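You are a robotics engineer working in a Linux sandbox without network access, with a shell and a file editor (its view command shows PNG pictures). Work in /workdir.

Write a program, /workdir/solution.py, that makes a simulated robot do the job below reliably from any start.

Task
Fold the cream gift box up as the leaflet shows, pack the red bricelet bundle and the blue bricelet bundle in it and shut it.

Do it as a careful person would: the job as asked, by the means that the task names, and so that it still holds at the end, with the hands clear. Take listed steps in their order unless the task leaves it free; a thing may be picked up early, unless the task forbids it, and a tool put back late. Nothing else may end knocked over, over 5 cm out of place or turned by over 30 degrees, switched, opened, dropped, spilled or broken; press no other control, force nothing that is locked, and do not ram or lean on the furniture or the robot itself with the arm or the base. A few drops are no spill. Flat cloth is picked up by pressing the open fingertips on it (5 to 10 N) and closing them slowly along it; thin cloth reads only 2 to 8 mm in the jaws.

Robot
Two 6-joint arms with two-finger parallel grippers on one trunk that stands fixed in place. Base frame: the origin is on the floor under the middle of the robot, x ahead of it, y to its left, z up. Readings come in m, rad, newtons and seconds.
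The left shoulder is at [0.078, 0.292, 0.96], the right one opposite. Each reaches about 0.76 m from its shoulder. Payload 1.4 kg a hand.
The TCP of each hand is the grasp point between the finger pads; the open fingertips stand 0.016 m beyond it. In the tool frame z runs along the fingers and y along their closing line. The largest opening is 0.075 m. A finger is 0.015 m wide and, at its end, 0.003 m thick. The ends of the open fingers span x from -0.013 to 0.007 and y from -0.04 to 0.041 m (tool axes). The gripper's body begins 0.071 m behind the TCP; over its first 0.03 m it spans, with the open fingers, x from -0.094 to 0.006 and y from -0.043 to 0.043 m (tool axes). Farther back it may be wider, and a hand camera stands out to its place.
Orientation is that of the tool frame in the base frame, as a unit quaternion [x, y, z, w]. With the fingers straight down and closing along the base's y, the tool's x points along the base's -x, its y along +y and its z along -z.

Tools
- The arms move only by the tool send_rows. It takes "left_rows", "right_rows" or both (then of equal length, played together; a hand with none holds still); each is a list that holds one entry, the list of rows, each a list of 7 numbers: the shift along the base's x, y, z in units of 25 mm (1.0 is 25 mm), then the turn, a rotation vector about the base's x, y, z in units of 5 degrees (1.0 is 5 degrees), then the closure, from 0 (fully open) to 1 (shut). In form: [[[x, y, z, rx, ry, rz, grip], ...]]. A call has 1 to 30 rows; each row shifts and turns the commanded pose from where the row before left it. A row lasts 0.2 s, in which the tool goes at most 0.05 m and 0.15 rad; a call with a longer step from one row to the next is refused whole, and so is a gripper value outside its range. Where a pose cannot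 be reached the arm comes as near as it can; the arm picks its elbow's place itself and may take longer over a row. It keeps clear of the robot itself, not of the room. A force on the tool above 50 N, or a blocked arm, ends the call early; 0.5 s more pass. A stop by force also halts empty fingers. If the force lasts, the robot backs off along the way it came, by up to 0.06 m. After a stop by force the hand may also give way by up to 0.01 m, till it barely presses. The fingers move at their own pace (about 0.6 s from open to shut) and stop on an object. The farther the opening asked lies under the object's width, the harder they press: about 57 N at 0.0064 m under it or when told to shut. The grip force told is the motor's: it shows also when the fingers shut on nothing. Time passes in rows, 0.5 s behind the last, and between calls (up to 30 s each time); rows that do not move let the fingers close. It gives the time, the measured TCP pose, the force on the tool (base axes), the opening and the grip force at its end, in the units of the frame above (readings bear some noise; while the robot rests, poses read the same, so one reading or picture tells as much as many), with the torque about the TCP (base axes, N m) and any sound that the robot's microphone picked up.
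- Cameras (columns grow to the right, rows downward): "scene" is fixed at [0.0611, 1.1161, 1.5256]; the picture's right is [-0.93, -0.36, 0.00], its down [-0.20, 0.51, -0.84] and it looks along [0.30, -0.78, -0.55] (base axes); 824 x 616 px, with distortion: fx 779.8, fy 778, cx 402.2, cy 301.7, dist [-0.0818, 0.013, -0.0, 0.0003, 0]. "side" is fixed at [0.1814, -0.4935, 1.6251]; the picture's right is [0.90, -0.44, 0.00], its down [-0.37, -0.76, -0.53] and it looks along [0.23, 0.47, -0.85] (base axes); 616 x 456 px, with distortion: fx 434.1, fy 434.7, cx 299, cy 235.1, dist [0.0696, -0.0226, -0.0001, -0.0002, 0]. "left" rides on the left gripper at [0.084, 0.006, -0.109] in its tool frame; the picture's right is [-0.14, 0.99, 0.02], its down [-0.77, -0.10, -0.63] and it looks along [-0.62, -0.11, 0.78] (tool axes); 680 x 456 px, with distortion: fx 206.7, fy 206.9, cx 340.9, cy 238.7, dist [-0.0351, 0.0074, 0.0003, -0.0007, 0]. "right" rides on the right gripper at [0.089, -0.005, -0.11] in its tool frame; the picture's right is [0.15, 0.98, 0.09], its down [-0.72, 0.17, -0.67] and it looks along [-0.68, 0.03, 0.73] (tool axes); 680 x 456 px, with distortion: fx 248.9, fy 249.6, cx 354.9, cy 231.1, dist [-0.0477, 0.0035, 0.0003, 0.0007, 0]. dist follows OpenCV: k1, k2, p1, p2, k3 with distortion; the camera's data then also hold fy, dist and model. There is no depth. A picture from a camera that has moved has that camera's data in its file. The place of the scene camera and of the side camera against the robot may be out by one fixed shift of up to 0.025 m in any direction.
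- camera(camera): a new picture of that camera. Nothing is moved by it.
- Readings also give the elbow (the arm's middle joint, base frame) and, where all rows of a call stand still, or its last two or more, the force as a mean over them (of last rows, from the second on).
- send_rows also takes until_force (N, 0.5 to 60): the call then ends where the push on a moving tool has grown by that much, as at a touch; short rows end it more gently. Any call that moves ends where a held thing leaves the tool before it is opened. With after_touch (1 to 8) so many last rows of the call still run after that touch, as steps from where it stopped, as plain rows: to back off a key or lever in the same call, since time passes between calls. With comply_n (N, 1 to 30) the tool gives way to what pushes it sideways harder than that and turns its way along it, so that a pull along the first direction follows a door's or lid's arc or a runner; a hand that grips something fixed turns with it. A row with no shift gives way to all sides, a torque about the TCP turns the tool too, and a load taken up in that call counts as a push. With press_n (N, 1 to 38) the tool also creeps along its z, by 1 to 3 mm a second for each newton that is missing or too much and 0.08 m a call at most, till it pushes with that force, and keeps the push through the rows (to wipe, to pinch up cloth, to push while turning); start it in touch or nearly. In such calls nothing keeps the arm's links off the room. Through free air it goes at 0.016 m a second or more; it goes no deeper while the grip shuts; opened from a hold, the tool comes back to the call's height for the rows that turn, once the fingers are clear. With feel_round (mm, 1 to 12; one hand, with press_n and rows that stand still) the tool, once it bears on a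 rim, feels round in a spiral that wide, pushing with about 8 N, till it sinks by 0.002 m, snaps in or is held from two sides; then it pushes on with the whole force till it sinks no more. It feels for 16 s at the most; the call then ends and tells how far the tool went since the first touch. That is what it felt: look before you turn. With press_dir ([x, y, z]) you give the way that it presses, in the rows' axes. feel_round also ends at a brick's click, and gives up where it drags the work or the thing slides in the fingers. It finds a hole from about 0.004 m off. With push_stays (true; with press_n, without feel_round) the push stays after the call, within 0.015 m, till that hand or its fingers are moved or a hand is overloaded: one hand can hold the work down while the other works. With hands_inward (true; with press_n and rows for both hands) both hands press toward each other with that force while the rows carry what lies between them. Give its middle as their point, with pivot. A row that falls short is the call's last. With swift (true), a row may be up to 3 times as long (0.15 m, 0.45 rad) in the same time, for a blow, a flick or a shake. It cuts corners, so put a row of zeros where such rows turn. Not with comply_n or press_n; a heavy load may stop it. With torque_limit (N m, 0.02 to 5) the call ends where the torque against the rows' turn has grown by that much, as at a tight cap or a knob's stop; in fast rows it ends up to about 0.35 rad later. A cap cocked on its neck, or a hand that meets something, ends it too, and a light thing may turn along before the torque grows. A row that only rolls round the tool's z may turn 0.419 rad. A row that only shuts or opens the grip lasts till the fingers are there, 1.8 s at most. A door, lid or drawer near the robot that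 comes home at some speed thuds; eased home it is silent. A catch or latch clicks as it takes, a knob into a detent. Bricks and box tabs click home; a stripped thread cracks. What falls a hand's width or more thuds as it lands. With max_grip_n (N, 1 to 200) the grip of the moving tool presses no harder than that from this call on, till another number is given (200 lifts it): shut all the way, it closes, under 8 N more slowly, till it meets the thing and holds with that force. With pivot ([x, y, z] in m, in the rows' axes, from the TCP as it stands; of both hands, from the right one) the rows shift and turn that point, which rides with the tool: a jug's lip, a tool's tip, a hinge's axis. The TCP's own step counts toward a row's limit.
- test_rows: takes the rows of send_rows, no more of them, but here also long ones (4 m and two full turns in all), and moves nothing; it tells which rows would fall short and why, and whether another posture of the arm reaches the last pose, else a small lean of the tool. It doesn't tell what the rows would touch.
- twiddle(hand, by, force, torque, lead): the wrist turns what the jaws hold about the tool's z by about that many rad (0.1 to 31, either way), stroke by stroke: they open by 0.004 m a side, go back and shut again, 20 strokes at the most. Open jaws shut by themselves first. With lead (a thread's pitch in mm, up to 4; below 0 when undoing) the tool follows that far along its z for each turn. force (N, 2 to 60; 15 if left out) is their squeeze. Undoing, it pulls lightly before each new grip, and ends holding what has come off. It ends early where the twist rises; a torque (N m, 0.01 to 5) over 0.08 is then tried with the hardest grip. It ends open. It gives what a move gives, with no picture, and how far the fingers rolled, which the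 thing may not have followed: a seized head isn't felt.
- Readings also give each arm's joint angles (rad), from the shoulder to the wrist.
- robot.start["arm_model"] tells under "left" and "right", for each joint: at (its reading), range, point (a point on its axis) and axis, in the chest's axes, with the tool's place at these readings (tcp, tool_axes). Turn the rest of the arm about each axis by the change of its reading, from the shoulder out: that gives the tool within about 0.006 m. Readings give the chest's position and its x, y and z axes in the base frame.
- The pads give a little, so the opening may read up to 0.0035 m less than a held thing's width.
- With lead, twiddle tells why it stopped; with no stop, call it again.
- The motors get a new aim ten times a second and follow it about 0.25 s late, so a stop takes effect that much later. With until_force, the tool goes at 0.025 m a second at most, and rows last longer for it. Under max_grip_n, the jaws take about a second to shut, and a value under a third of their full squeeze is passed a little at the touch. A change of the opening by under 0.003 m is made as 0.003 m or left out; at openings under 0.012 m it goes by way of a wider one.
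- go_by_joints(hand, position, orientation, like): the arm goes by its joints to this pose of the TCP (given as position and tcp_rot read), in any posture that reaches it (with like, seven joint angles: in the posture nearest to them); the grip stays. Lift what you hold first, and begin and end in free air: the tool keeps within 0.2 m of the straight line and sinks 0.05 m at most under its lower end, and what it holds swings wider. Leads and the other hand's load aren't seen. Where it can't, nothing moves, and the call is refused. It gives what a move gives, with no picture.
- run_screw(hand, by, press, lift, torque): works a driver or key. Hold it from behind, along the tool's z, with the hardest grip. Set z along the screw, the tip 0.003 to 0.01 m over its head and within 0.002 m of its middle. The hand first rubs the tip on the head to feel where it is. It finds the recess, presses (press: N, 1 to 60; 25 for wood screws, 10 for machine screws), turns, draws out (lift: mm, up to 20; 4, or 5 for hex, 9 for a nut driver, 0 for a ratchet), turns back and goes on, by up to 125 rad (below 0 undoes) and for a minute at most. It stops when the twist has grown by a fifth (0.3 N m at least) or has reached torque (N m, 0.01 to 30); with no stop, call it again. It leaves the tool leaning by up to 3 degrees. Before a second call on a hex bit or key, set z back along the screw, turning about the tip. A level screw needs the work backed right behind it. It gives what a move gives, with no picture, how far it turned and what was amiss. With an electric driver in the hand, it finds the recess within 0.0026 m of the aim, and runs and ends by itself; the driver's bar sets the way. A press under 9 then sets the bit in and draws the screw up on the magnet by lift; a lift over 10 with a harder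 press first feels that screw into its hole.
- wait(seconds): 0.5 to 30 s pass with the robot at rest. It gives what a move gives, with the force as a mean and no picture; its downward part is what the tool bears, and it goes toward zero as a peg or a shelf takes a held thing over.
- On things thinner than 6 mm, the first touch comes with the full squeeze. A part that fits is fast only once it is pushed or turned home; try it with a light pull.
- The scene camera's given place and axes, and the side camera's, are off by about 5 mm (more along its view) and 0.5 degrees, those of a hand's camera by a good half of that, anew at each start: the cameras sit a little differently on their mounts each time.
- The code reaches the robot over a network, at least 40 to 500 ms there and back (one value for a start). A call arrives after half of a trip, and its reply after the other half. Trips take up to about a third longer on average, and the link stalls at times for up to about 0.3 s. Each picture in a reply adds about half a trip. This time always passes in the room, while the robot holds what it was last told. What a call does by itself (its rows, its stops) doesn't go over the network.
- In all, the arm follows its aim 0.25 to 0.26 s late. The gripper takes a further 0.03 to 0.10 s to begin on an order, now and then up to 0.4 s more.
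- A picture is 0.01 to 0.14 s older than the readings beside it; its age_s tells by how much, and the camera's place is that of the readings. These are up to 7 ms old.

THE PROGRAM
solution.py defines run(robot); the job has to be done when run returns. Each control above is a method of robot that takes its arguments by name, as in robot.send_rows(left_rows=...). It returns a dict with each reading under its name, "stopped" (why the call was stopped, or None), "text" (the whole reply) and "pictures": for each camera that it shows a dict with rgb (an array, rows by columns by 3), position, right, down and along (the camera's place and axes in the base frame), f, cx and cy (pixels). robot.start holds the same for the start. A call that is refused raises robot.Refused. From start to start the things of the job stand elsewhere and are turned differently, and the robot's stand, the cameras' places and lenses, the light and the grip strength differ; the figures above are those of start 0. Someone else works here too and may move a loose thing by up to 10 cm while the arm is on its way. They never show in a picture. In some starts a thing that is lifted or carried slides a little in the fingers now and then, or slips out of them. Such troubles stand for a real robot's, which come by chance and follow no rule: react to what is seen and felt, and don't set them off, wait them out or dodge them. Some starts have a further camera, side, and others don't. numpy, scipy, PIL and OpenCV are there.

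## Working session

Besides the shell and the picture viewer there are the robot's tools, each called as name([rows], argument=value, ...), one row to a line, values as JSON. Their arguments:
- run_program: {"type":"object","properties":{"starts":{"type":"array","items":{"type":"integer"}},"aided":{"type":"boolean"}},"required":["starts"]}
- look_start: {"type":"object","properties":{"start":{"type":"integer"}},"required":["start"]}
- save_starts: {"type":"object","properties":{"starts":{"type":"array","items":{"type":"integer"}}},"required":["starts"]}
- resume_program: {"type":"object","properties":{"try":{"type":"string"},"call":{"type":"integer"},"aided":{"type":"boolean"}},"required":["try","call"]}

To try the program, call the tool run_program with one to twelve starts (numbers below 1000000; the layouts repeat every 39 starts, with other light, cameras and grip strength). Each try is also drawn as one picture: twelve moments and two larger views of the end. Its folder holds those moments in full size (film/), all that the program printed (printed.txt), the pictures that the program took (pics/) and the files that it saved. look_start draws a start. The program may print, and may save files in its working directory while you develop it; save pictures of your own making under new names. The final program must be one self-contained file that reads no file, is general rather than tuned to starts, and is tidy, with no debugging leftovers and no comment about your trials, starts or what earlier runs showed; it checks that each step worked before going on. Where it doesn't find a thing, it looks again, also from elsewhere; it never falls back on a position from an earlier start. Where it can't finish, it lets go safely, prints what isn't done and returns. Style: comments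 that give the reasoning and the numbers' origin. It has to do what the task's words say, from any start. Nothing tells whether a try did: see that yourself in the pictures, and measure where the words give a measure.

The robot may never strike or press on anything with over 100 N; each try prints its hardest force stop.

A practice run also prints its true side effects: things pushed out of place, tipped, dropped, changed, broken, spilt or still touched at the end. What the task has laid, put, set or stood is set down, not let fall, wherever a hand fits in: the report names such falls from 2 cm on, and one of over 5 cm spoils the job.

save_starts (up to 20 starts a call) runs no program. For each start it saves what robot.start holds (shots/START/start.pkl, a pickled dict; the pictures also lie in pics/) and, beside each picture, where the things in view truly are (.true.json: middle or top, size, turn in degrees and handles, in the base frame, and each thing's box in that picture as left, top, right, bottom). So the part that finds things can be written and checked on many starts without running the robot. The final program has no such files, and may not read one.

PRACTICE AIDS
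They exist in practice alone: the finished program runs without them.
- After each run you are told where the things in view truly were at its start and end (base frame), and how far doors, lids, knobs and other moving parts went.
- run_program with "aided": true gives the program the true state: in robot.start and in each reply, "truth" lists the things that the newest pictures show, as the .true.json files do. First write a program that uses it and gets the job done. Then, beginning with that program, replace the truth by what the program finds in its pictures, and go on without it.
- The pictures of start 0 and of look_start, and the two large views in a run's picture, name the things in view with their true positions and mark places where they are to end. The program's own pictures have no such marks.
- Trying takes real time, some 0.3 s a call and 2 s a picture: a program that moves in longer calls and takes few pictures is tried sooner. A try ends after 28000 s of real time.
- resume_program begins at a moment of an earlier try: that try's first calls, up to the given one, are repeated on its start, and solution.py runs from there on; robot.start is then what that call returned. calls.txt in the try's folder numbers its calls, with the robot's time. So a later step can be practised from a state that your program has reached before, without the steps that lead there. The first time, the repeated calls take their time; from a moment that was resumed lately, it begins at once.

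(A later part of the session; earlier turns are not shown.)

```bash
cd /workdir; sed -n 330,622p src/g_fold.py
```

```text
        worker.move(*(To(front.at(length - 0.022, angle), astride(np.interp(angle, [30, 88], [-45, -5])),
                         push=front.ray(angle + 90) * 3, rows=1) for angle in span(8, 88, 4)))
        NOTE("up")
        top = Crease(front.at(self.height, 90), -Y)
        self.crank(worker, top, self.height - 0.016, 188, Y * 3)
        worker.move(To(rows=8))
        NOTE("over")
        self.felt["rim"] += top.angle(worker.tip) > 165
        worker.move(To(worker.tip, push=NONE),
                    *(To(top.at(0.034, angle) - Y * 0.0002 * (200 - angle)) for angle in span(200, 100, 20)),
                    To(top.at(0.058, 20)))
        self.box.folds.update(front=SPRING_BACK * 88, rim=SPRING_BACK * 88)
        self.withdraw()

    def align_with_front(self, hand):
        """Jaws that have shut on the doubled front wall have drawn it exactly between them."""
        self.check_pinch(hand, RIM + CARD)
        self.box.centre = self.box.to_base(Y * (hand.tip - self.rim)[1])

    def press_rim(self, hand, force):
        """The rim is narrow: the finger is set firmly on it before the push makes it skid outward."""
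        self.approach({hand: self.above(self.rim, astride(-35))})
        hand.move(To(self.rim + UP * 0.006), To(rows=1), speed=0.03)
        self.hold(hand, self.rim + level(self.rim - hand.tip) + at(0, 0.001, -0.003), force)

    def lock_front(self):
        """Take front and inner wall between the jaws, squeeze them together, press the tabs home."""
        worker, holder = self.hands
        front, radius = self.front, self.height - 0.011
        floor = self.front_grips()[1]
        self.approach({holder: self.above(*floor),
                       worker: To(front.at(self.height + 0.01, 10), astride(-48), WIDE, over=0.11, finger=-Y)})
        self.hold(holder, floor[0], 22)
        # The outer finger raises the front wall while the inner one reaches over the inner wall.
        worker.move(*(To(front.at(radius - 0.004, angle), push=front.ray(angle + 90) * angle / 30, rows=1)
                      for angle in span(12, 54, 6)))
        self.crank(worker, front, radius - 0.004, 78)
        NOTE("up")
        # The inner fingertip has to pass over that wall's edge and come down on its face: a pad
        # that squeezed the edge would fold the rim up instead of the wall down.
        force, gap = 0.0, 0.8 * self.height
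        for lean, jaws in [*product([-55, -62], [WIDE]), *product([-62], span(0.064, gap, 0.012)),
                           *product(span(-52, 0, 9), [gap])]:
            worker.move(To(front.at(radius - 0.002, 88), astride(lean), jaws, Y * 2.5 - UP * force, rows=3),
                        max_grip_n=20)
            NOTE("jaws", lean, force, worker.opening * 1000)
            # The inner wall pushes back, and must not lift the outer finger over the front wall.
            force = np.clip(force + 0.8 * (jaws < WIDE) + 200 * (worker.tip[2] - radius), 0, 12)
        NOTE("over", worker.opening * 1000)
        for height, jaws in ((0.55 * self.height, 0.7 * self.height), (0.017, 0.55 * self.height)):
            place = front.at(height, 90) - Y * CARD
            worker.move(To(place, jaws=jaws, push=Y * 2 - UP * force, rows=5))
            while worker.tip[2] > height + 0.002 and force < 22:
                force += 3
                worker.move(To(push=Y * 2 - UP * force))
            NOTE("sink", force, worker.opening * 1000)
            if worker.tip[2] > height + 0.007:
                raise Setback("the inner wall does not go down")
        # The tabs scrape over the floor; rocking the wall outward lifts them on to their slots.
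        push = Y * 2 - UP * 3
        for rock in (5, 8, 11):
            worker.move(To(place, astride(0), 0.014, push, rows=6, finger=-Y), To(rows=2))
            NOTE("tuck", worker.opening * 1000)
            if worker.opening > 0.03:
                raise Setback("the inner wall does not come in")
            worker.move(To(level(self.rim) + UP * worker.tip[2], jaws=0.0, push=-UP * 4, rows=2, finger=NONE),
                        To(rows=4), To(axes=astride(-rock), push=NONE, rows=4), To(rows=2), max_grip_n=200)
            worker.move(To(axes=astride(2), rows=4))
            NOTE("rock", worker.opening * 1000)
            if worker.opening < RIM + CARD:
                break
            worker.move(To(jaws=0.024, push=push, rows=5))
        else:
            raise Setback("the tabs stick on the floor")
        if worker.opening < CARD:
            self.felt["rim"] = 0  # the walls lay too low to be caught, and have to be bent again
        self.align_with_front(worker)
        # A light squeeze keeps the tabs over their slots, while the pad drags the inner wall down.
        worker.move(To(rows=5), max_grip_n=14)
        for force in (14, 22, 28, 33):
            if self.rig.clicks < 2 and worker.tip[2] > CARD:
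                worker.move(To(level(worker.aim) + UP * worker.tip[2], push=-UP * force), To(rows=2))
                NOTE("slip", force)
        worker.move(To(level(worker.aim) + UP * worker.tip[2], push=-UP * 3, rows=6))
        worker.move(To(jaws=WIDE, push=NONE, rows=8), max_grip_n=200)
        NOTE("open")
        # Slippery pads only bring the tabs to their slots; a press on the rim does the rest.
        if self.rig.clicks < 2:
            self.press_rim(worker, 14)
            NOTE("rim")
        kept = 1 if self.rig.clicks >= 2 else SPRING_BACK
        self.box.folds.update(front=kept * 90, rim=kept * 80, inner=kept * 100)
        self.withdraw()

    def reach_under(self, edge, axes):
        """Tilt the box by its front wall, so that the lid's hand gets a finger under this edge of the lid."""
        holder, worker = self.hands
        grip, tilt = self.rim - UP * 0.03, np.interp(self.box.lid_angle, [0, 10], [7, 3])
        self.approach({holder: To(grip + UP * 0.05, astride(0), 0.045, over=0.1, finger=NONE),
                       worker: To(edge + at(0, 0.018, 0.008), axes, WIDE, finger=Y)})
        tilted = self.front.hinge + tipped(-Y * tilt) @ (grip - self.front.hinge)
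        holder.move(To(grip), To(jaws=0.0, rows=4), To(tilted, astride(-tilt), rows=4), speed=0.06)
        NOTE("tilt", holder.opening * 1000)
        slid = Y * (holder.tip - tilted)[1]
        worker.move(To(edge + slid + at(0, -0.018, 0.006), push=-Y), speed=0.05)
        holder.move(To(grip + slid, astride(0), push=-UP * 10, rows=6))
        NOTE("under")
        self.box.centre = self.box.to_base(Y * (holder.tip - grip)[1])

    def flap_pose(self, lid, angle=45, out=0.0):
        """Tip and axes that pinch the flap when the lid and it are raised from the table by these angles."""
        foot = self.back.at(self.height + self.lid_length, lid)
        return foot + self.back.ray(angle) * (self.flap - 0.022 + out), astride(90 - angle)

    def pinch_flap(self):
        self.reach_under(at(self.rim[0], self.lid_end + self.flap), astride(45))
        self.hands[LID].move(To(*self.flap_pose(12), 0.0, NONE, rows=6), To(rows=2))
        NOTE("pinch", self.hands[LID].opening * 1000)
        self.check_pinch(self.hands[LID])

    def leave_flap(self, angle):
        holder, worker = self.hands
        worker.move(To(*self.flap_pose(1, angle), twist=NONE), To(jaws=0.03, push=NONE, rows=4),
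                    To(*self.flap_pose(1, angle, 0.05)))
        holder.move(To(jaws=0.03, push=NONE, rows=5))
        self.withdraw()

    def bend_back(self):
        """Raise the back wall by pulling the lid up by its flap, and lay it down again.

        The pull keeps the lid straight, so that it is the crease at the floor that gives.
        """
        holder, worker = self.hands
        back = self.back
        self.pinch_flap()
        for first, last in ((14, 92), (90, 4)):
            angles, sense = span(first, last, 3), np.sign(last - first)
            self.together({
                worker: [To(*self.flap_pose(a), push=back.ray(a) * 4 + back.ray(a + 90) * sense, rows=1)
                         for a in angles],
                holder: [To(push=-UP * 10 - Y * 3 * cos(a), rows=1) for a in angles]})
            NOTE("arc")
            self.check_pinch(worker)
            self.felt["back"] += back.angle(worker.tip) > 75
        self.box.folds.update(back=8, flap=18)
        self.leave_flap(45)

    def bend_flap(self):
        """The flap is left springy, at some 57 degrees: its friction is what keeps the lid shut."""
        worker = self.hands[LID]
        self.pinch_flap()
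        worker.move(To(*self.flap_pose(1), push=-UP * 2),
                    *(To(*self.flap_pose(1, angle), twist=X * 0.25, rows=1) for angle in span(45, 106, 5)),
                    To(rows=10))
        NOTE("bent", worker.opening * 1000)
        self.check_pinch(worker)
        self.felt["flap"] += 1
        self.box.folds["flap"] = 57
        self.leave_flap(60)

    def wing_pose(self, side, angle, lid=45, depth=0.018):
        """Tip and axes that pinch a wing's end when it is turned in, and the lid raised, by these angles."""
        turn = from_rotvec(-side * np.radians(angle) * self.back.ray(45))
        hinge = self.back.at(self.height + self.lid_length - 0.018 - depth, lid)
        hinge[0] = side * self.lid_width / 2
        # The fingers widen away from the camera; at the near wing they have to lean clear of the flap.
        lean = from_rotvec(np.radians(28 if side == NEAR else -6) * self.back.ray(135))
        return hinge + turn @ X * side * (self.flap - 0.012), turn @ lean @ astride(45)

    def start_wing(self, side):
        """A wing is too short to be scooped. With the lid raised, it can be twisted like an ear."""
        holder, worker = self.hands
        self.reach_under(*self.wing_pose(side, 0, 0, 0))
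        worker.move(*(To(*self.wing_pose(side, 0, lid), np.interp(lid, [10, 45], [WIDE, 0.02]), NONE, rows=1)
                      for lid in span(3, 45, 3)), To(jaws=0.0, rows=3), To(rows=2))
        NOTE("pinch", worker.opening * 1000)
        self.check_pinch(worker)
        twist = -side * 0.25 * self.back.ray(45)
        self.together({worker: [To(*self.wing_pose(side, angle), twist=twist, rows=1) for angle in span(0, 75, 5)]
                       + [To(rows=5)], holder: [To(push=-UP * 14, twist=-twist)]})
        NOTE("twist", worker.opening * 1000)
        self.check_pinch(worker)
        self.started.add(("wing", side))
        self.box.folds["wing", side] = rest = SPRING_BACK * 75
        worker.move(To(*self.wing_pose(side, rest), twist=NONE), To(jaws=0.03, rows=3))
        NOTE("open")
        worker.move(*(To(*self.wing_pose(side, lid - 5, lid), rows=1) for lid in span(45, 12, 2)),
                    To(*self.wing_pose(side, 0, 10, -0.04)))
        NOTE("left")
        holder.move(To(jaws=0.03, push=NONE, twist=NONE, rows=5))
        self.withdraw()

    def lift_lid(self):
        """Lift the lid by the foot of its flap and let it down slowly.

        Its crease's friction then keeps it at some 12 degrees, so that a finger gets under it.
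        """
        back, length = self.back, self.height + self.lid_length
        self.hands[LID].move(
            To(back.at(length, 3), push=-Y * 2.5),
            *(To(back.at(length, angle), push=back.ray(angle + 90) * 0.5 - back.ray(angle) * 2.5, rows=1)
              for angle in np.r_[span(5, 50, 2), span(50, 14, 2)]), speed=0.05)
        NOTE("lowered")
        self.hands[LID].move(To(back.at(length + 0.015, 13), push=NONE, rows=6), To(back.at(length + 0.03, 1)), speed=0.05)
        NOTE("left")

    def raise_lid(self):
        """Hold the box down by its rim, and swing back wall and lid up and over with a finger."""
        front_hand, back_hand = self.hands
        back, hinge, radius = self.back, self.lid_hinge, self.lid_length - 0.042
        grip, lying = self.rim - UP * 0.015, self.box.lid_angle < 45
        self.approach({back_hand: To(back.at(self.height + self.lid_length + 0.045, 2), astride(45), 0.0, finger=NONE)})
        if lying:
            self.approach({front_hand: To(grip + UP * 0.035, astride(0), 0.03, over=0.1, finger=NONE)})
            front_hand.move(To(grip), To(jaws=0.0, rows=4), To(rows=1), speed=0.06)
            self.align_with_front(front_hand)
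            front_hand.move(To(jaws=0.03, rows=4))
        self.press_rim(front_hand, 10)
        NOTE("held", (front_hand.tip - self.rim) * 1000)
        if lying:
            self.lift_lid()
        back_hand.move(To(back.at(self.height + radius + 0.022, 2), push=-Y),
                       *(To(back.at(self.height + radius + np.interp(angle, [0, 50], [0.02, 0]), angle),
                            push=back.ray(angle + 90), rows=1) for angle in span(2, 89, 3)))
        NOTE("up")
        back_hand.move(*(To(hinge.at(radius, angle), astride(np.interp(angle, [90, 135], [45, 55])),
                            push=hinge.ray(angle + 90) * 1.5, rows=1) for angle in span(93, 144, 3)))
        NOTE("lid")

    def tuck_flap(self):
        """Take the raised lid's corner between the fingers, and lead the flap in behind the front wall."""
        front_hand, back_hand = self.hands
        hinge = self.lid_hinge

        def on_flap(angle, outside, depth=0.5 * self.flap):
            return hinge.at(self.lid_length + outside, angle) + hinge.ray(angle + 90) * depth

        # One finger goes before the flap and the other on the lid, which frees the other hand
        # to back the box up.
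        front_hand.move(To(front_hand.tip, push=NONE, rows=5), To(front_hand.tip + UP * 0.018),
                        To(self.rim + at(0, -0.05, 0.025)), To(on_flap(145, 0.08, -0.005), finger=-Y),
                        To(on_flap(145, 0.06, -0.005), astride(5), 1.3 * self.flap),
                        To(on_flap(145, 0.035, 0.01)), To(on_flap(148, 0.035)))
        NOTE("straddle")
        stop = self.back.at(self.height - 0.018, 90) + Y * 0.005
        back_hand.move(To(back_hand.aim + hinge.ray(45) * 0.03, push=NONE),
                       To(stop + at(0, 0.03, 0.05), astride(25)), To(stop + Y * 0.025), To(stop, push=-Y * 2))
        front_hand.move(To(on_flap(149, 0.005), push=-hinge.ray(149)), speed=0.03)
        # The flap has to stand at about 107 degrees: at 95 it lands on the rim, and past 120 it
        # loses its spring. With the give of both arms, the finger then reads 13 mm under the lid.
        angle, force = 149.0, 1.0
        for _ in range(45):
            if front_hand.tip[2] > self.height + CARD + 0.008:
                self.together({front_hand: [To(on_flap(angle, -0.012), astride(154 - angle), rows=2,
                                               push=hinge.ray(angle + 90) - hinge.ray(angle) * force)],
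                               back_hand: [To(push=-Y * max(2, 0.85 * force), rows=2)]})
                under = (on_flap(angle, 0) + Y * (back_hand.tip - stop)[1] - front_hand.tip) @ hinge.ray(angle)
                NOTE("bend", angle, force, under * 1000)
                if not -0.015 < under < 0.035:
                    raise Setback("the lid's end is not at the finger")
                force = np.clip(force + np.clip(150 * (0.0135 - under), -0.6, 0.8), 0, 13)
                angle += 2 if under > 0.012 or force == 13 else 0
        NOTE("in")
        # The hand rolls upright, so that the inner finger takes the lid further down while the
        # outer one lets go of the flap. That one comes down on the rim when the lid is level.
        push = -UP * 4
        front_hand.move(To(push=push + Y * force, rows=2))
        front_hand.move(To(front_hand.aim - Y * 0.004, astride(-3), 1.3 * self.flap + 0.004, push + Y * 2, rows=6))
        NOTE("roll")
        self.together({front_hand: [To(self.rim + at(0, WIDE, CARD), astride(2), WIDE, push / 2, rows=6, finger=Y)],
                       back_hand: [To(push=NONE, rows=6), To(stop + Y * 0.03, rows=5)]})
        NOTE("free")

    def shut(self):
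        """Swing the lid over, tuck its flap in and press it down; a lid that is nearly shut is only pressed."""
        front_hand, back_hand = self.hands
        if self.box.lid_angle < 163:
            self.raise_lid()
            self.tuck_flap()
        else:
            self.approach({front_hand: To(self.rim + at(0, WIDE, 0.04), astride(2), WIDE, over=0.12, finger=Y)})
            front_hand.move(To(self.rim + at(0, WIDE, CARD)), speed=0.03)
        # Nothing stops the lid from sinking into the box, so it is pressed no harder than needed.
        for force in span(3, 12, 1):
            if front_hand.tip[2] > self.height + CARD / 2:
                front_hand.move(To(push=-UP * force))
        front_hand.move(To(rows=10))
        NOTE("pressed")
        # Should the lid spring open, it slides past a finger that rises this high.
        self.approach({back_hand: To(at(0, self.lid_start + 0.09, 0.13), astride(10))})
        front_hand.move(To(front_hand.tip, push=NONE, rows=4), To(front_hand.tip + UP * (self.lid_length + 0.02)))
        NOTE("left")
        self.box.folds.update(back=90, lid=90, flap=90)
```

```bash
cd /workdir; cat src/h_job.py
```

```text
# --------------------------------------------------------------------------------------
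# The job
# --------------------------------------------------------------------------------------

class Step(NamedTuple):
    name: str
    act: object       # makes the moves
    done: object      # tells, after a look, whether they worked
    creases: list     # the creases to measure in that look, with the angles they may have
    poses: list       # (role, tip, axes): the poses that are hardest to reach
    rests: list       # places that need the table under them
    room: np.ndarray  # places that have to be free of other things
    sure: object      # tells whether the creases' angles are better known by feel than by sight
    crossing: bool    # whether the holding arm (second pose) reaches past the working hand (first pose)


class Planner:
    """Chooses where the box is to lie for each step: it is too long for any one place to do."""

    SHIFT_COST = 0.4   # sliding the box is worth it for this much less strain

    def __init__(self, bench, steps):
        self.bench, self.steps = bench, steps
        grid = np.array(list(product(span(0.28, 0.56, 0.01), span(-0.32, 0.14, 0.02), span(-30, 30, 5))))
        self.centres = grid * [1, bench.box.way, 0] + UP * bench.table.height
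        self.yaws = grid[:, 2]
        self.shunned = {step.name: [] for step in steps}
        self.costs = [self.cost(step, self.centres, self.yaws) for step in steps]

    def placed(self, points, centres, yaws):
        return centres[..., None, :] + np.array(points) @ self.bench.box.axes_at(yaws).swapaxes(-1, -2)

    def cost(self, step, centres, yaws):
        box, table = self.bench.box, self.bench.table
        turns = box.axes_at(yaws)
        cost = 0.1 * (yaws / 30)**2 + (yaws / 28)**4 + ((centres[:, 0] - 0.42) / 0.35)**2
        wrists, room = [], [self.placed(step.room, centres, yaws)]
        for role, tip, axes in step.poses:
            hand, tips, axes = self.bench.hands[role].hand, centres + turns @ tip, turns @ axes * [1, box.way, 1]
            cost += hand.strain(tips, axes)
            wrists.append(level(tips - axes @ (WRIST_TO_TCP + [0, 0, FINGERTIP])))
            # The leaflet leans back by over a quarter of its height: a hand may overhang its foot so far.
            corners = tips[:, None] + HAND_CORNERS @ axes.swapaxes(1, 2)
            room.append(corners - AHEAD * (corners[..., 2:] - table.height) / 4)
        if step.crossing:
            # A pressing arm aims far below where it is, and the robot keeps the arms' aims apart:
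            # seen from above, the other wrist has to stay over 0.21 m from that arm.
            arm, other = level(hand.arm.shoulder) - wrists[1], wrists[0] - wrists[1]
            gap = norm(other - arm * np.clip(dot(other, arm) / dot(arm, arm), 0, 1)[:, None])
            cost += (np.maximum(0, 0.245 - gap) / 0.03)**2
        for centre, yaw in self.shunned[step.name]:
            cost += np.exp(-(norm(centres - centre) / 0.05)**2 - ((yaws - yaw) / 12)**2)
        inside = table.inside[map_cells(self.placed(step.rests, centres, yaws))].min(axis=1)
        free = table.free[map_cells(np.hstack(room))].min(axis=1)
        return cost + 4 * np.maximum(0, 1 - inside / 0.03)**2 + 10 * np.maximum(0, 1 - free / 0.02)**2

    def shun(self, index):
        """The step was out of reach where the box lies now: keep it away from there."""
        step, box = self.steps[index], self.bench.box
        self.shunned[step.name].append((box.centre, box.yaw))
        self.costs[index] = self.cost(step, self.centres, self.yaws)

    def plan(self, first):
        """Centre and yaw for each step from `first` on; None for as long as the box may stay."""
        box = self.bench.box
        centres, yaws = np.vstack([self.centres, box.centre]), np.r_[self.yaws, box.yaw]
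        to_go = [np.zeros(len(yaws))]
        for step, cost in zip(self.steps[first:][::-1], self.costs[first:][::-1]):
            cost = np.r_[cost, self.cost(step, centres[-1:], yaws[-1:])]
            to_go.append(cost + np.minimum(to_go[-1], to_go[-1].min() + self.SHIFT_COST))
        choice, plan = -1, []
        for cost in to_go[:0:-1]:
            if cost[choice] > cost.min() + self.SHIFT_COST:
                choice = cost.argmin()
            plan.append((centres[choice], yaws[choice]))
        return plan


class Job(Bench):
    """The steps of the job, and the moving of box and bundles between them."""

    side_taken = 0  # the side of the tray that holds the first bundle

    def list_steps(self):
        """The leaflet's steps, with the packing put in before the lid is shut."""
        box, folds = self.box, Folds(self)
        flat = edge_stations(box.pattern.outline, 0.015)[0] @ box.pattern.outline
        flat = np.vstack([flat, box.pattern.outline])
        walled = flat.copy()
        tray = flat[:, 1] < folds.lid_start + 0.005
        walled[tray, 0] = np.clip(flat[tray, 0], -box.width / 2 - 0.02, box.width / 2 + 0.02)
        locked = np.maximum(walled, at(-1, -box.depth / 2 - 0.02))
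        middles = [NONE, at(0, folds.lid_start + 0.06)]
        steps = []

        def add(name, act, done, creases, poses, rests, room, sure=lambda: False, crossing=False):
            low = [tip for _, tip, _ in poses if tip[2] < 0.02]
            low += [corner for _, tip, axes in poses for corner in tip + HAND_CORNERS @ axes.T if corner[2] < 0.035]
            room = np.vstack([room, *rests, *low])
            steps.append(Step(name, act, done, creases, poses, middles + rests, room, sure, crossing))

        def started(name):
            return lambda: name in folds.started

        def felt(name, times=1):
            return lambda: folds.felt[name] >= times

        def stands(name, least):
            # Card on card is hard to see, so a fold that was felt twice counts as it is.
            return lambda: folds.felt[name] >= (1 if box.folds[name] >= least else 2)

        def add_panel(name, job, act, least, creases, room):
            add(name, act, stands(job.name, least), creases,
                [(job.role, job.start(), job.axes), (1 - job.role, job.held, job.holding)],
                [job.held, job.start()], room, felt(job.name, 2), crossing=True)

        at_rim, at_flap = (TRAY, folds.rim, astride(0)), (LID, at(0, folds.lid_end + box.height + 0.01), astride(45))
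        # Each look takes in the panel before as well, as the hands may have knocked it back.
        creases = []
        for side, name in SIDES.items():
            job = folds.wall_job(side)
            creases = [{job.name: span(0, 110, 2)}, *creases[:1]] + [{(ear, side): span(-60, 30, 5)} for ear in EARS]
            add(f"the {name} side wall off the table", partial(folds.start_wall, side), started(job.name), creases,
                [(TRAY, folds.front_ear(side).at(folds.ear_length + 0.015, 4), folds.ear_end_pose(side, 0, 45, 15)[1]),
                 *((TRAY, *folds.ear_end_pose(side, *pose)) for pose in ((51, 45, 15), (40, 45, 55), (85, -30, 55))),
                 (LID, *folds.flat_holder(side))], [folds.front_ear(side).at(folds.ear_length, 0)], flat)
            add_panel(f"the {name} side wall up", job, partial(folds.side_wall, job), 84, creases, flat)
        for side, end in ((FAR, 1), (NEAR, 1), (NEAR, -1), (FAR, -1)):
            ear = "back ear" if end > 0 else "front ear", side
            add(f"the {SIDES[side]} {ear[0]} in", partial(folds.ear, side, end), stands(ear, 78),
                [{ear: span(-60, 99, 3)}],
                [(TRAY, *folds.ear_pose(side, end, angle)) for angle in (10, 165)] + [(LID, *folds.ear_holder())],
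                [], walled, felt(ear))
        wall, floor = folds.front_grips()
        front = [{"front": span(0, 72, 6), "rim": span(0, 72, 8)}, {"front": span(0, 72, 2)}, {"rim": span(0, 72, 3)}]
        # Both creases keep some 50 degrees; the pictures tell their sum better than each of them.
        add("the front wall up", folds.bend_front,
            lambda: folds.felt["rim"] and box.folds["front"] + box.folds["rim"] > 45, front,
            [(LID, *wall), (LID, *floor), (TRAY, folds.front.at(2 * box.height + 0.03, 0), astride(-45)),
             (TRAY, folds.front.at(1.7 * box.height, 90), astride(-5))], [wall[0]], walled)
        add("the inner wall's tabs home", folds.lock_front, lambda: self.rig.clicks >= 2,
            [{("back ear", side): span(40, 100, 3)} for side in (NEAR, FAR)], [(LID, *floor), at_rim], [folds.rim],
            walled)
        lid = [{"back": span(0, 30, 3), "lid": span(-21, 21, 3)}, {"flap": span(0, 120, 2)}]
        add("the back wall up", folds.bend_back, felt("back"), lid,
            [at_rim, at_flap, (LID, at(0, box.depth / 2, box.height + box.depth), astride(45))], [folds.rim], locked)
        lid = lid + [{("wing", side): span(0, 110, 2)} for side in (NEAR, FAR)]
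        for side, name in SIDES.items():
            add(f"the lid's {name} wing up", partial(folds.start_wing, side), started(("wing", side)), lid,
                [at_rim] + [(LID, *folds.wing_pose(side, *pose)) for pose in ((0, 1, -0.04), (0,), (75,))],
                [folds.rim], locked)
        for side, name in SIDES.items():
            job = folds.wing_job(side)
            add_panel(f"the lid's {name} wing in", job, partial(folds.fold_over, job, 0.3), 90, lid, locked)
        add("the lid's flap in", folds.bend_flap, stands("flap", 40), lid,
            [at_rim, at_flap, (LID, *folds.flap_pose(1, 106))], [folds.rim], locked, felt("flap", 2))
        # The filled box is to stand well in from the table's edge.
        tray = list(box.pattern.panels["floor"].corners)
        for colour in COLOURS:
            add(f"the {colour} bundle packed", partial(self.pack, colour), lambda c=colour: c not in self.bundles, [],
                [(role, at(0.03, 0, 0.06), stance(END[role], END[role] * 10)) for role in (TRAY, LID)], tray, locked)
        add("the lid shut", folds.shut, lambda: box.lid_angle > 175,
            [{"back": span(0, 90, 10), "lid": span(0, 96, 6)}, {"lid": span(0, 96, 1.5)}, {"flap": span(20, 90, 10)}],
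            [at_rim, (LID, at(0, folds.lid_end + 0.02), astride(45)),
             (LID, at(0, 0, box.height + 0.07), astride(55)),
             (TRAY, at(0, -box.depth / 2, box.height + 0.1), astride(5))], tray, locked)
        return steps

    def grips(self, centre, yaw):
        """A place for each hand to press on while it slides the box to this pose."""
        box = self.box
        lid_start = box.depth / 2 + box.height
        places = [at(-0.015, 0.01), at(-0.015, lid_start + 0.06)]
        if max(box.folds.values()) < 5:
            places = [at(x, y) for x in (-0.05, 0, 0.05)
                      for y in span(-lid_start - 0.02, lid_start + box.depth, 0.04)]
        places = np.array(places)
        track = np.array([box.to_base(places), places @ box.axes_at(yaw).T + centre])
        costs = [np.sum(own.hand.strain(track, self.sliding(own.hand))
                        + 20 * (self.table.inside[map_cells(track)] < 0.02), axis=0) for own in self.hands]
        # Side by side, 0.2 m apart, the hands have a good lever and are out of each other's way.
        apart = ((track[:, None, :, 1] - track[:, :, None, 1]) * box.way).min(axis=0)
        lever = norm(places[None] - places[:, None])
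        cost = (costs[0][:, None] + costs[1][None] + (np.maximum(0, 0.12 - apart) / 0.05)**2
                + ((lever - 0.22) / 0.1)**2)
        return places[list(np.unravel_index(cost.argmin(), cost.shape))]

    @staticmethod
    def sliding(hand):
        return stance(hand.outward * 0.5 - AHEAD, hand.outward * 32 - AHEAD * 8)

    def next_stage(self, centre, yaw):
        """Poses for one slide toward a goal that keeps the box on the table and off other things."""
        box, table = self.box, self.table
        corners = box.footprint()
        middle = corners.mean(axis=0)
        here, goal = box.to_base(middle), centre + box.axes_at(yaw) @ middle
        direct = here + (goal - here) * min(1, 0.16 / max(norm(goal - here), 1e-6))
        parts = np.linspace(0, 1, 7)
        best = np.inf, None
        for x, y, share in product(span(-0.08, 0.08, 0.02), span(-0.08, 0.08, 0.02), (1, 0.5, 0)):
            yaws = box.yaw + parts * share * np.clip(yaw - box.yaw, -35, 35)
            middles = here + np.outer(parts, direct + [x, y, 0] - here)
            track = middles[:, None] + (corners - middle) @ box.axes_at(yaws).swapaxes(1, 2)
            free = table.free[map_cells(track)]
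            crowding = np.maximum(0, 0.012 - free).sum(axis=1)
            overhang = np.maximum(0, 0.04 - table.inside[map_cells(middles)])
            cost = (norm(middles[-1] - goal) + np.radians(abs(yaw - yaws[-1])) * 0.25
                    + 20 * (crowding.max() - crowding[0] + overhang.max() - overhang[0]))
            if cost < best[0]:
                best = cost, (middles - box.axes_at(yaws) @ middle, yaws, track.reshape(-1, 3))
        return best[1]

    def slide(self, centres, yaws):
        """Press two fingertips on the card and lead it through these poses."""
        box = self.box
        grips = dict(zip((own.hand for own in self.hands), self.grips(centres[-1], yaws[-1])))
        tracks = {hand: centres + box.axes_at(yaws) @ grip for hand, grip in grips.items()}
        self.rig.deploy({hand: To(track[0] + UP * 0.015, self.sliding(hand), 0.0, over=track[0, 2] + HIGH,
                                  finger=NONE) for hand, track in tracks.items()})
        # The card rubs on the table with about 0.4 of the push.
        self.rig.move({hand: [To(track[0], rows=3), To(push=-UP * 5)]
                       + [To(place, push=unit(place - before) * 2 - UP * 5, rows=3)
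                          for before, place in zip(track, track[1:])] for hand, track in tracks.items()})
        # The soft arms fall short by up to a centimetre: aim that much farther.
        for _ in range(3):
            self.rig.move({hand: [To(hand.aim + level(track[-1] - hand.tip), rows=2)] for hand, track in tracks.items()})
        box.centre, box.yaw = centres[-1], yaws[-1]
        self.rig.move({hand: [To(hand.tip, push=NONE, rows=3), To(hand.tip + UP * HIGH)] for hand in tracks})

    def lead(self, centres, yaws, sides):
        """Pinch one of these side walls and lead the box through these poses."""
        box = self.box
        turns = box.axes_at(yaws)
        hand, track, axes = min(
            ((own.hand, centres + turns @ at(side * box.width / 2, 0, box.height - 0.015),
              turns @ stance(camera * Y, END[role] * lean) * [1, box.way, 1])
             for (role, own), side, camera, lean in product(enumerate(self.hands), sides, (1, -1), (0, 15))),
            key=lambda choice: choice[0].strain(*choice[1:]).max() + norm(choice[1] - choice[0].arm.shoulder).max())
        self.stand_back(but=hand)
        hand.move(To(track[0] + UP * 0.035, axes[0], 0.03, over=box.centre[2] + HIGH, finger=NONE), speed=0.18)
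        hand.move(To(track[0]), To(jaws=0.0, rows=4), To(rows=1), speed=0.06)
        Folds.check_pinch(hand)
        hand.move(*map(To, track, axes), To(rows=1), speed=0.06)
        NOTE("led", (hand.tip - track[-1]) * 1000, hand.strain(track, axes).max())
        box.centre, box.yaw = centres[-1], yaws[-1]
        hand.move(To(jaws=0.025, rows=4), To(rows=1), To(track[-1] + UP * 0.05))

    def make_ready(self, planner, index):
        """Bring the box to where this step can be done, after moving bundles out of the way."""
        box = self.box
        for rounds in range(12):
            plan = planner.plan(index)
            rooms = [planner.placed(step.room, *pose) for step, pose in zip(planner.steps[index:], plan)]
            centres, yaws, swept = self.next_stage(*plan[0])
            # The fingers slip a little in each slide; after many, near enough has to do.
            there = (norm(centres[-1] - box.centre) < 0.006 + 0.002 * rounds
                     and abs(yaws[-1] - box.yaw) < 2 + rounds / 2)
            needed = np.vstack([rooms[0], swept])
            if not any(self.put_aside(colour, needed, np.vstack(rooms)) for colour in self.bundles):
                if there:
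                    return
                upright = [side for side in (NEAR, FAR) if box.folds["wall", side] > 80]
                if upright:
                    self.lead(centres, yaws, upright)
                else:
                    self.slide(centres, yaws)
            self.look()
        raise Setback("the box does not slide to where it is needed")

    @staticmethod
    def swings(bundle, goal):
        """The turns that would lay a bundle like its goal."""
        return wrapped(heading(goal.along) - heading(bundle.along), 180) + np.array([-180, 0, 180])

    def gripping(self, hand, bundle, goal):
        """Strain and axes of the best way to take a bundle across its band, and to lay it at its goal."""
        best = np.inf, None
        ends = np.tile(goal.centre + np.outer([0, HIGH], UP), (3, 1, 1))
        for camera, lean, roll in product((1, -1), span(-28, 28, 7), (-5, 0, 5)):
            # A lean along the bundle leaves the pads flat on its sides; one across it does not.
            axes = stance(bundle.along * camera, bundle.along * lean + np.cross(UP, bundle.along) * roll)
            laying = hand.strain(ends, (yawed(self.swings(bundle, goal)) @ axes)[:, None]).max(axis=1).min()
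            strain = max(hand.strain(bundle.centre[None], axes)[0], laying) + (lean / 45)**2 + abs(roll) / 20
            if strain < best[0]:
                best = strain, axes
        return best

    def nudge(self, hand, bundle, goal):
        """Push a bundle that lies too far out or too close in to a better place, and give that place."""
        home = unit(level(hand.arm.shoulder - bundle.centre))
        best = np.inf, None
        for turn, size in zip((0, 90, 180, 270), (BUNDLE_LENGTH, BUNDLE_WIDTH) * 2):
            way = yawed(turn) @ bundle.along
            stroke = bundle.centre + np.outer([-0.025 - size / 2, 0.075 - size / 2], way) + UP * 0.008
            moved = Bundle(bundle.centre + way * 0.075, bundle.along)
            room = np.minimum(self.table.inside, self.table.free)[map_cells(moved.spine())].min()
            cost = 3 * self.gripping(hand, moved, goal)[0] + 20 * (room < 0.04)
            # With the camera to one side, neither it nor the gripper's body comes low in a lean.
            for camera, lean in product((1, -1), span(-30, 60, 10)):
                axes = stance(np.cross(UP, home) * camera, home * lean)
                strain = hand.strain(stroke, axes).max() + (lean / 70)**2
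                if strain < 2.5 and cost + strain < best[0]:
                    best = cost + strain, (*stroke, way, axes, moved.centre)
        if not best[1]:
            raise Setback("the bundle is out of reach")
        first, last, way, axes, place = best[1]
        # From far off the bundle is not seen exactly: a finger that lands on it tries farther back.
        for back in (0, 0.015, 0.03):
            if not back or hand.tip[2] > first[2] + 0.006:
                hand.move(To(first - way * back + UP * 0.03, axes, 0.0, over=first[2] + 0.06, finger=NONE), speed=0.15)
                hand.move(To(first - way * back), speed=0.03)
                NOTE("rake", best[0], (hand.tip - first) * 1000)
        hand.move(To(last), To(last - way * 0.02), To(last - way * 0.02 + UP * 0.07), speed=0.04)
        return place

    def pick(self, colour, goal):
        """Take a bundle gently, in a way that suits its goal. Gives the hand and the bundle as it lay."""
        place, seen = self.bundles[colour].centre, None
        for leeway in np.linspace(0.007, 0.012, 6):
            bundle = self.bundles[colour] = seen or self.look_at_bundle(colour, place)
            place, seen = bundle.centre, None
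            hand = self.nearer_hand(place)
            self.stand_back(but=hand)
            strain, axes = self.gripping(hand, bundle, goal)
            if strain > 1.2 and not self.in_tray(place):
                place = self.nudge(hand, self.look_at_bundle(colour, place), goal)
                continue
            grip = place + UP * GRIP_HEIGHT
            hand.move(To(grip + UP * 0.07, axes, WIDE, over=grip[2] + HIGH, finger=NONE), To(rows=1), speed=0.15)
            # It may have been moved while the hand was on its way.
            seen = see_bundle(View(self.rig, hand.name), colour, place)
            NOTE("close", *([(seen.centre - place)[:2] * 1000] if seen else []))
            if not seen or norm(seen.centre - place) > leeway or abs(seen.along @ bundle.along) < cos(7):
                continue
            hand.move(To(jaws=BUNDLE_WIDTH + 0.016 if self.in_tray(place) else WIDE), To(grip), speed=0.06)
            hand.move(To(jaws=0.0, rows=1), To(rows=8), max_grip_n=GRIP_FORCE)
            NOTE("grip", hand.opening * 1000)
            if self.holds(hand):
                return hand, Bundle(level(hand.tip) + UP * place[2], bundle.along)
            self.let_go(hand)
            seen = None
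        raise Setback(f"the {colour} bundle could not be taken")

    @staticmethod
    def holds(hand):
        return abs(hand.opening - BUNDLE_WIDTH) < 0.008

    def let_go(self, hand):
        hand.move(To(jaws=BUNDLE_WIDTH + 0.008, rows=1), To(rows=3))
        hand.move(To(level(hand.aim) + UP * (self.table.height + HIGH)), speed=0.05, max_grip_n=200)

    def carry(self, colour, goal):
        """Take a bundle, carry it as low as the box allows, set it down at the goal and let go."""
        hand, bundle = self.pick(colour, goal)
        start, axes = hand.aim, hand.axes
        end = goal.centre + UP * GRIP_HEIGHT
        parts = np.linspace(0, 1, 21)
        path = start + np.outer(parts, end - start)
        strains = {swing: hand.strain(path, yawed(parts * swing) @ axes) for swing in self.swings(bundle, goal)}
        swing = min(strains, key=lambda swing: abs(swing) / 1000 + strains[swing].max() + 3 * strains[swing][-1])
        # Each place on the way has to clear what is within the bundle's reach of it, even if the
        # bundle slides down in the fingers by most of its height.
        edges = self.box.to_base(self.box.edges(self.box.frames(self.box.folds))[0][0])
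        near = norm(level(path[:, None] - edges)) < 0.11
        tops = np.where(near, edges[:, 2] + 0.7 * BUNDLE_HEIGHT, self.table.height).max(axis=1)
        path[:, 2] = tops + 0.012 + GRIP_HEIGHT
        way = [To(place, yawed(part * swing) @ axes) for place, part in zip(path, parts)]
        try:
            hand.move(*way, To(rows=1), speed=0.07)
            hand.move(To(hand.aim + 0.8 * level(end - hand.tip)), To(rows=1))
            NOTE("above", hand.opening * 1000)
            hand.move(To(level(hand.aim) + UP * (end[2] - 0.002)), To(rows=1), speed=0.04)
            NOTE("down", hand.opening * 1000)
            if not self.holds(hand):
                raise Setback("the bundle has slipped out of the fingers")
            if hand.tip[2] > end[2] + BUNDLE_HEIGHT / 2:
                raise Setback("the bundle has caught on something")
        except Setback:
            self.rig.relax()
            if self.holds(hand):
                hand.move(To(start, axes, over=path[:, 2].max()), speed=0.05)
            raise
        finally:
            self.bundles[colour] = Bundle(level(hand.tip) + UP * goal.centre[2], goal.along)
            self.let_go(hand)

    def put_aside(self, colour, needed, later):
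        """Move a bundle clear of the places needed now and, if it can be, of those needed later.

        Tells whether it was moved.
        """
        def room_beside(places):
            blocked = covered([self.box.to_base(self.box.pattern.outline)])
            blocked[map_cells(places)] = True
            return clearance_map(cv2.morphologyEx(blocked.astype(np.uint8), cv2.MORPH_CLOSE, np.ones((61, 61)),
                                                  borderType=cv2.BORDER_CONSTANT, borderValue=0) > 0)

        def gap(bundle):
            return norm(level(needed[:, None] - bundle.spine())).min()

        bundle = self.bundles[colour]
        if gap(bundle) > 0.05:
            return False
        hand = self.nearer_hand(bundle.centre)
        others = [other.spine() for name, other in self.bundles.items() if name != colour]
        now = np.minimum.reduce([room_beside(np.vstack([needed, *others])), self.table.inside + 0.02, self.table.free])
        room = 4 * np.minimum(now, 0.065) + np.minimum(np.minimum(now, room_beside(later)), 0.09)
        places = MAP[::3, ::3].reshape(-1, 3) + UP * self.table.height
        reach = norm(level(places - hand.arm.shoulder))
        places = places[(reach > 0.25) & (reach < 0.48) & (places[:, 0] > 0.27) & (places @ hand.outward > 0)]
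        best = -np.inf, None
        for along in yawed(np.arange(0, 180, 15)) @ AHEAD:
            merit = (room[map_cells(Bundle(places, along).spine())].min(axis=1)
                     - 0.05 * norm(places - bundle.centre) + 0.003 * abs(along @ bundle.along))
            if merit.max() > best[0]:
                best = merit.max(), Bundle(places[merit.argmax()], along)
        if gap(best[1]) < gap(bundle) + 0.01:
            return False
        NOTE("aside", best[1].centre[:2] * 1000, gap(best[1]) * 1000)
        self.carry(colour, best[1])
        return True

    def in_tray(self, place):
        return np.all(np.abs(self.box.from_base(place)[:2]) < self.box.pattern.size[:2] / 2)

    def pack(self, colour):
        """Lay a bundle lengthwise in the tray, clear of the side wall where a wing is to go."""
        box = self.box
        hand = self.nearer_hand(self.bundles[colour].centre)
        side = -self.side_taken or (FAR if hand is self.hands[TRAY].hand else NEAR)
        place = at(side * (0.25 * box.width - 0.007), 0.006, CARD)
        self.carry(colour, Bundle(box.to_base(place), box.axes @ Y))
        self.look()
        seen = self.bundles[colour] = self.look_at_bundle(colour, self.bundles[colour].centre)
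        # Wings and flap can nudge a bundle by a centimetre; the picture is good to half of that.
        off = np.abs(box.from_base(seen.spine()) - place)
        NOTE("packed", (box.from_base(seen.centre) - place)[:2] * 1000, off[:, 0].max() * 1000)
        if off[:, 0].max() < 0.014 and off[1, 1] < 0.018:
            self.side_taken = side
            del self.bundles[colour]

    def attempt(self, name, action, tries):
        """Try an action till it tells that it has worked; after each failure, free the hands."""
        for again in range(tries):
            try:
                if action(again):
                    return True
                print(f"{name}: not yet as it should be")
            except (Setback, self.rig.robot.Refused) as trouble:
                print(f"{name}: {trouble}")
                # While there is packing to do, nothing stands higher than 0.1 m; then the lid does.
                self.rig.free_hands(self.table.height + 0.12 if self.bundles else 1.0)
        return False

    def check(self, step):
        self.look(*[] if step.sure() else step.creases)
        return step.done()

    def do_step(self, planner, index, again):
        step = planner.steps[index]
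        if again and (self.check(step) or not all(earlier.done() for earlier in planner.steps[:index])):
            return True
        self.make_ready(planner, index)
        try:
            step.act()
        except OutOfReach:
            planner.shun(index)
            raise
        return self.check(step)

    def work(self):
        """Do the steps in their order. Gives the names of those that are not done."""
        if not self.attempt("the survey", lambda again: self.survey(), 3):
            return ["all of the job, as the blank and the bundles were not found"]
        planner = Planner(self, self.list_steps())
        steps = planner.steps
        # A step may undo an earlier one, so the list is gone through from its top each time.
        for _ in range(2 * len(steps)):
            index = next(index for index, step in enumerate(steps) if not step.done())
            if not self.attempt(steps[index].name, partial(self.do_step, planner, index), 9):
                break
            if steps[-1].done():
                return []
        return [step.name for step in steps if not step.done()]


def run(robot):
    job = Job(robot)
    undone = job.work()
    with suppress(Setback, robot.Refused):
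        job.stand_back()
    print("Not done: " + "; ".join(undone) if undone else "The box is folded, packed and shut.")
```

```bash
cd /workdir; cat tmp/ed.py; cat tmp/s.sh; cat tmp/t.sh; ls runs | tail -14; for r in runs/121* runs/122*; do echo $r; cut -c1-150 $r/trace.txt | head -24; done
```

```text
def _p(f): return '/workdir/'+(f if '/' in f else f'src/{f}.py')
def sub(f,a,b,n=1):
    f=_p(f); s=open(f).read(); assert s.count(a)>=1,(f,a); assert n!=1 or s.count(a)==1,(f,a,s.count(a)); open(f,'w').write(s.replace(a,b))
def between(f,a,b,new):
    """replace from the start of a up to (not including) b"""
    f=_p(f); s=open(f).read(); assert s.count(a)==1,(f,a,s.count(a)); i=s.index(a); j=s.index(b,i+len(a)) if b else len(s); open(f,'w').write(s[:i]+new+s[j:])
python3 /workdir/tmp/sum.py "$@" | sed -E 's/ (n|f)(FE|BE)-?[0-9]+(\/-?[0-9]+)?//g; s/\[([0-9]+)#[0-9]+\]/[\1]/g; s/ (back|lid)-?[0-9]?[0-9](\/-?[0-9]+)? (lid-?[0-9](\/-?[0-9]+)?) / /g; s/ moved-?[0-9],-?[0-9]\b//g'
# short trace: sh tmp/t.sh RUN [grep -v pattern]
cat /workdir/runs/$1*/trace.txt | grep -vE "moved|${2:-XXXX}" | sed -E 's/ -?[0-9]+,-?[0-9]+,-?[0-9]+$//; s/\|  \|/|/' | cut -c1-140
119_start44
119_start45
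120_start46
120_start47
120_start48
120_start49
120_start50
120_start51
120_start52
120_start54
120_start55
120_start56
121_start51
122_start51
runs/121_start51
== 2 the far side wall off the table #173
#177 led -2,0,-1 0 | nW=90 nFE=-42 nBE=-42 | d-89,16,-9 | -192,-455,200 -170,29,30
#188 moved -1,-1 |  | d1,-1,0 | 147,-512,168 -111,352,201
#188 look q0.34 375,59,-6 |  | d1,-1,0
#192 down  |  | d2,-1,0 | 101,-153,-5 27,25,-1
#194 scoop 36.7 0.963 | fFE=34 | d2,-1,0 | 99,-126,29 27,24,0
#196 before  | fFE=12 | d2,-1,0 | 104,-154,4 27,25,-1
#197 pinch 2 | fFE=44 | d2,-1,0 | 100,-104,20 27,25,-1
#198 twist 2 | fW=51 | d1,-2,-1 | 76,-104,25 27,24,-1
#200 swivel 7.5 | fW=18 fFE=52 | d5,-6,4 | 86,-110,32 30,22,-1
  >> the far side wall off the table: the jaws closed to 7.5 mm
#213 moved 1,0 | fW=23 fFE=27 | d1,-1,-0 | 63,-537,166 -50,357,201
#213 look q0.35 373,66,4 fW~22 nW~92 fFE~25 fBE~5 |  | d1,-1,-0
#217 led -2,1,-1 0 |  | d2,-8,-9 | -103,-479,198 -78,7,30
#228 moved 0,0 |  | d1,-1,-0 | 147,-513,168 -107,353,200
#228 look q0.35 374,59,-5 |  | d1,-1,-0
#232 before  |  | d2,-2,-0 | 104,-154,0 29,25,-1
#233 pinch 2.5 | fW=12 fFE=43 | d3,0,-3 | 98,-105,19 32,24,-1
#234 twist 2.2 | fW=63 fFE=37 | d6,0,-7 | 74,-108,25 36,23,-1
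#236 swivel 2.2 | fW=39 fFE=44 | d9,-3,-4 | 80,-114,31 38,22,-1
#238 back 2 | fW=83 fFE=-35 | d9,-3,-4 | 103,-120,16 38,22,-1
#239 left  | fW=46 fFE=3 | d9,-3,-4 | 93,-147,39 40,20,2
#250 moved 0,0 |  | d1,-1,0 | 177,-497,167 -142,345,200
#250 look q0.36 382,57,-10 fW~48 nW~90 fFE~0 fBE~-5 |  | d1,-1,0
runs/122_start51
== 2 the far side wall off the table #173
#177 led -1,0,0 0 | nW=90 nFE=-42 nBE=-42 | d-88,16,-9 t1 | -191,-456,200 -169,29,30
#188 moved 0,-1 |  | d0,-1,0 | 144,-512,167 -111,351,200
#188 look q0.33 376,59,-6 |  | d0,-1,0
#192 down  |  | d1,-2,0 | 101,-154,-5 28,26,-1
#194 scoop 35.2 0.968 | fFE=32 | d1,-2,0 | 99,-127,28 28,25,0
#196 before  | fFE=11 | d1,-2,0 | 104,-154,5 28,26,-1
#197 pinch 2 | fFE=45 | d1,-2,0 | 101,-105,21 28,26,-1
#198 twist 2 | fW=52 | d1,-2,0 | 77,-104,26 28,25,-1
#200 swivel 2.5 | fW=30 fFE=50 | d9,-7,6 | 82,-110,31 33,23,-1
#202 back 2 | fW=92 fFE=-22 | d13,-10,9 t1 | 127,-118,5 35,22,0
#203 left  | fW=50 fFE=3 | d7,-4,4 | 94,-146,41 33,22,2
#214 moved 0,0 |  | d3,0,1 | 109,-515,169 -94,362,200
#214 look q0.34 380,55,-2 fW~44 nW~94 fFE~0 fBE~0 |  | d3,0,1
  >> STOP at 3
```

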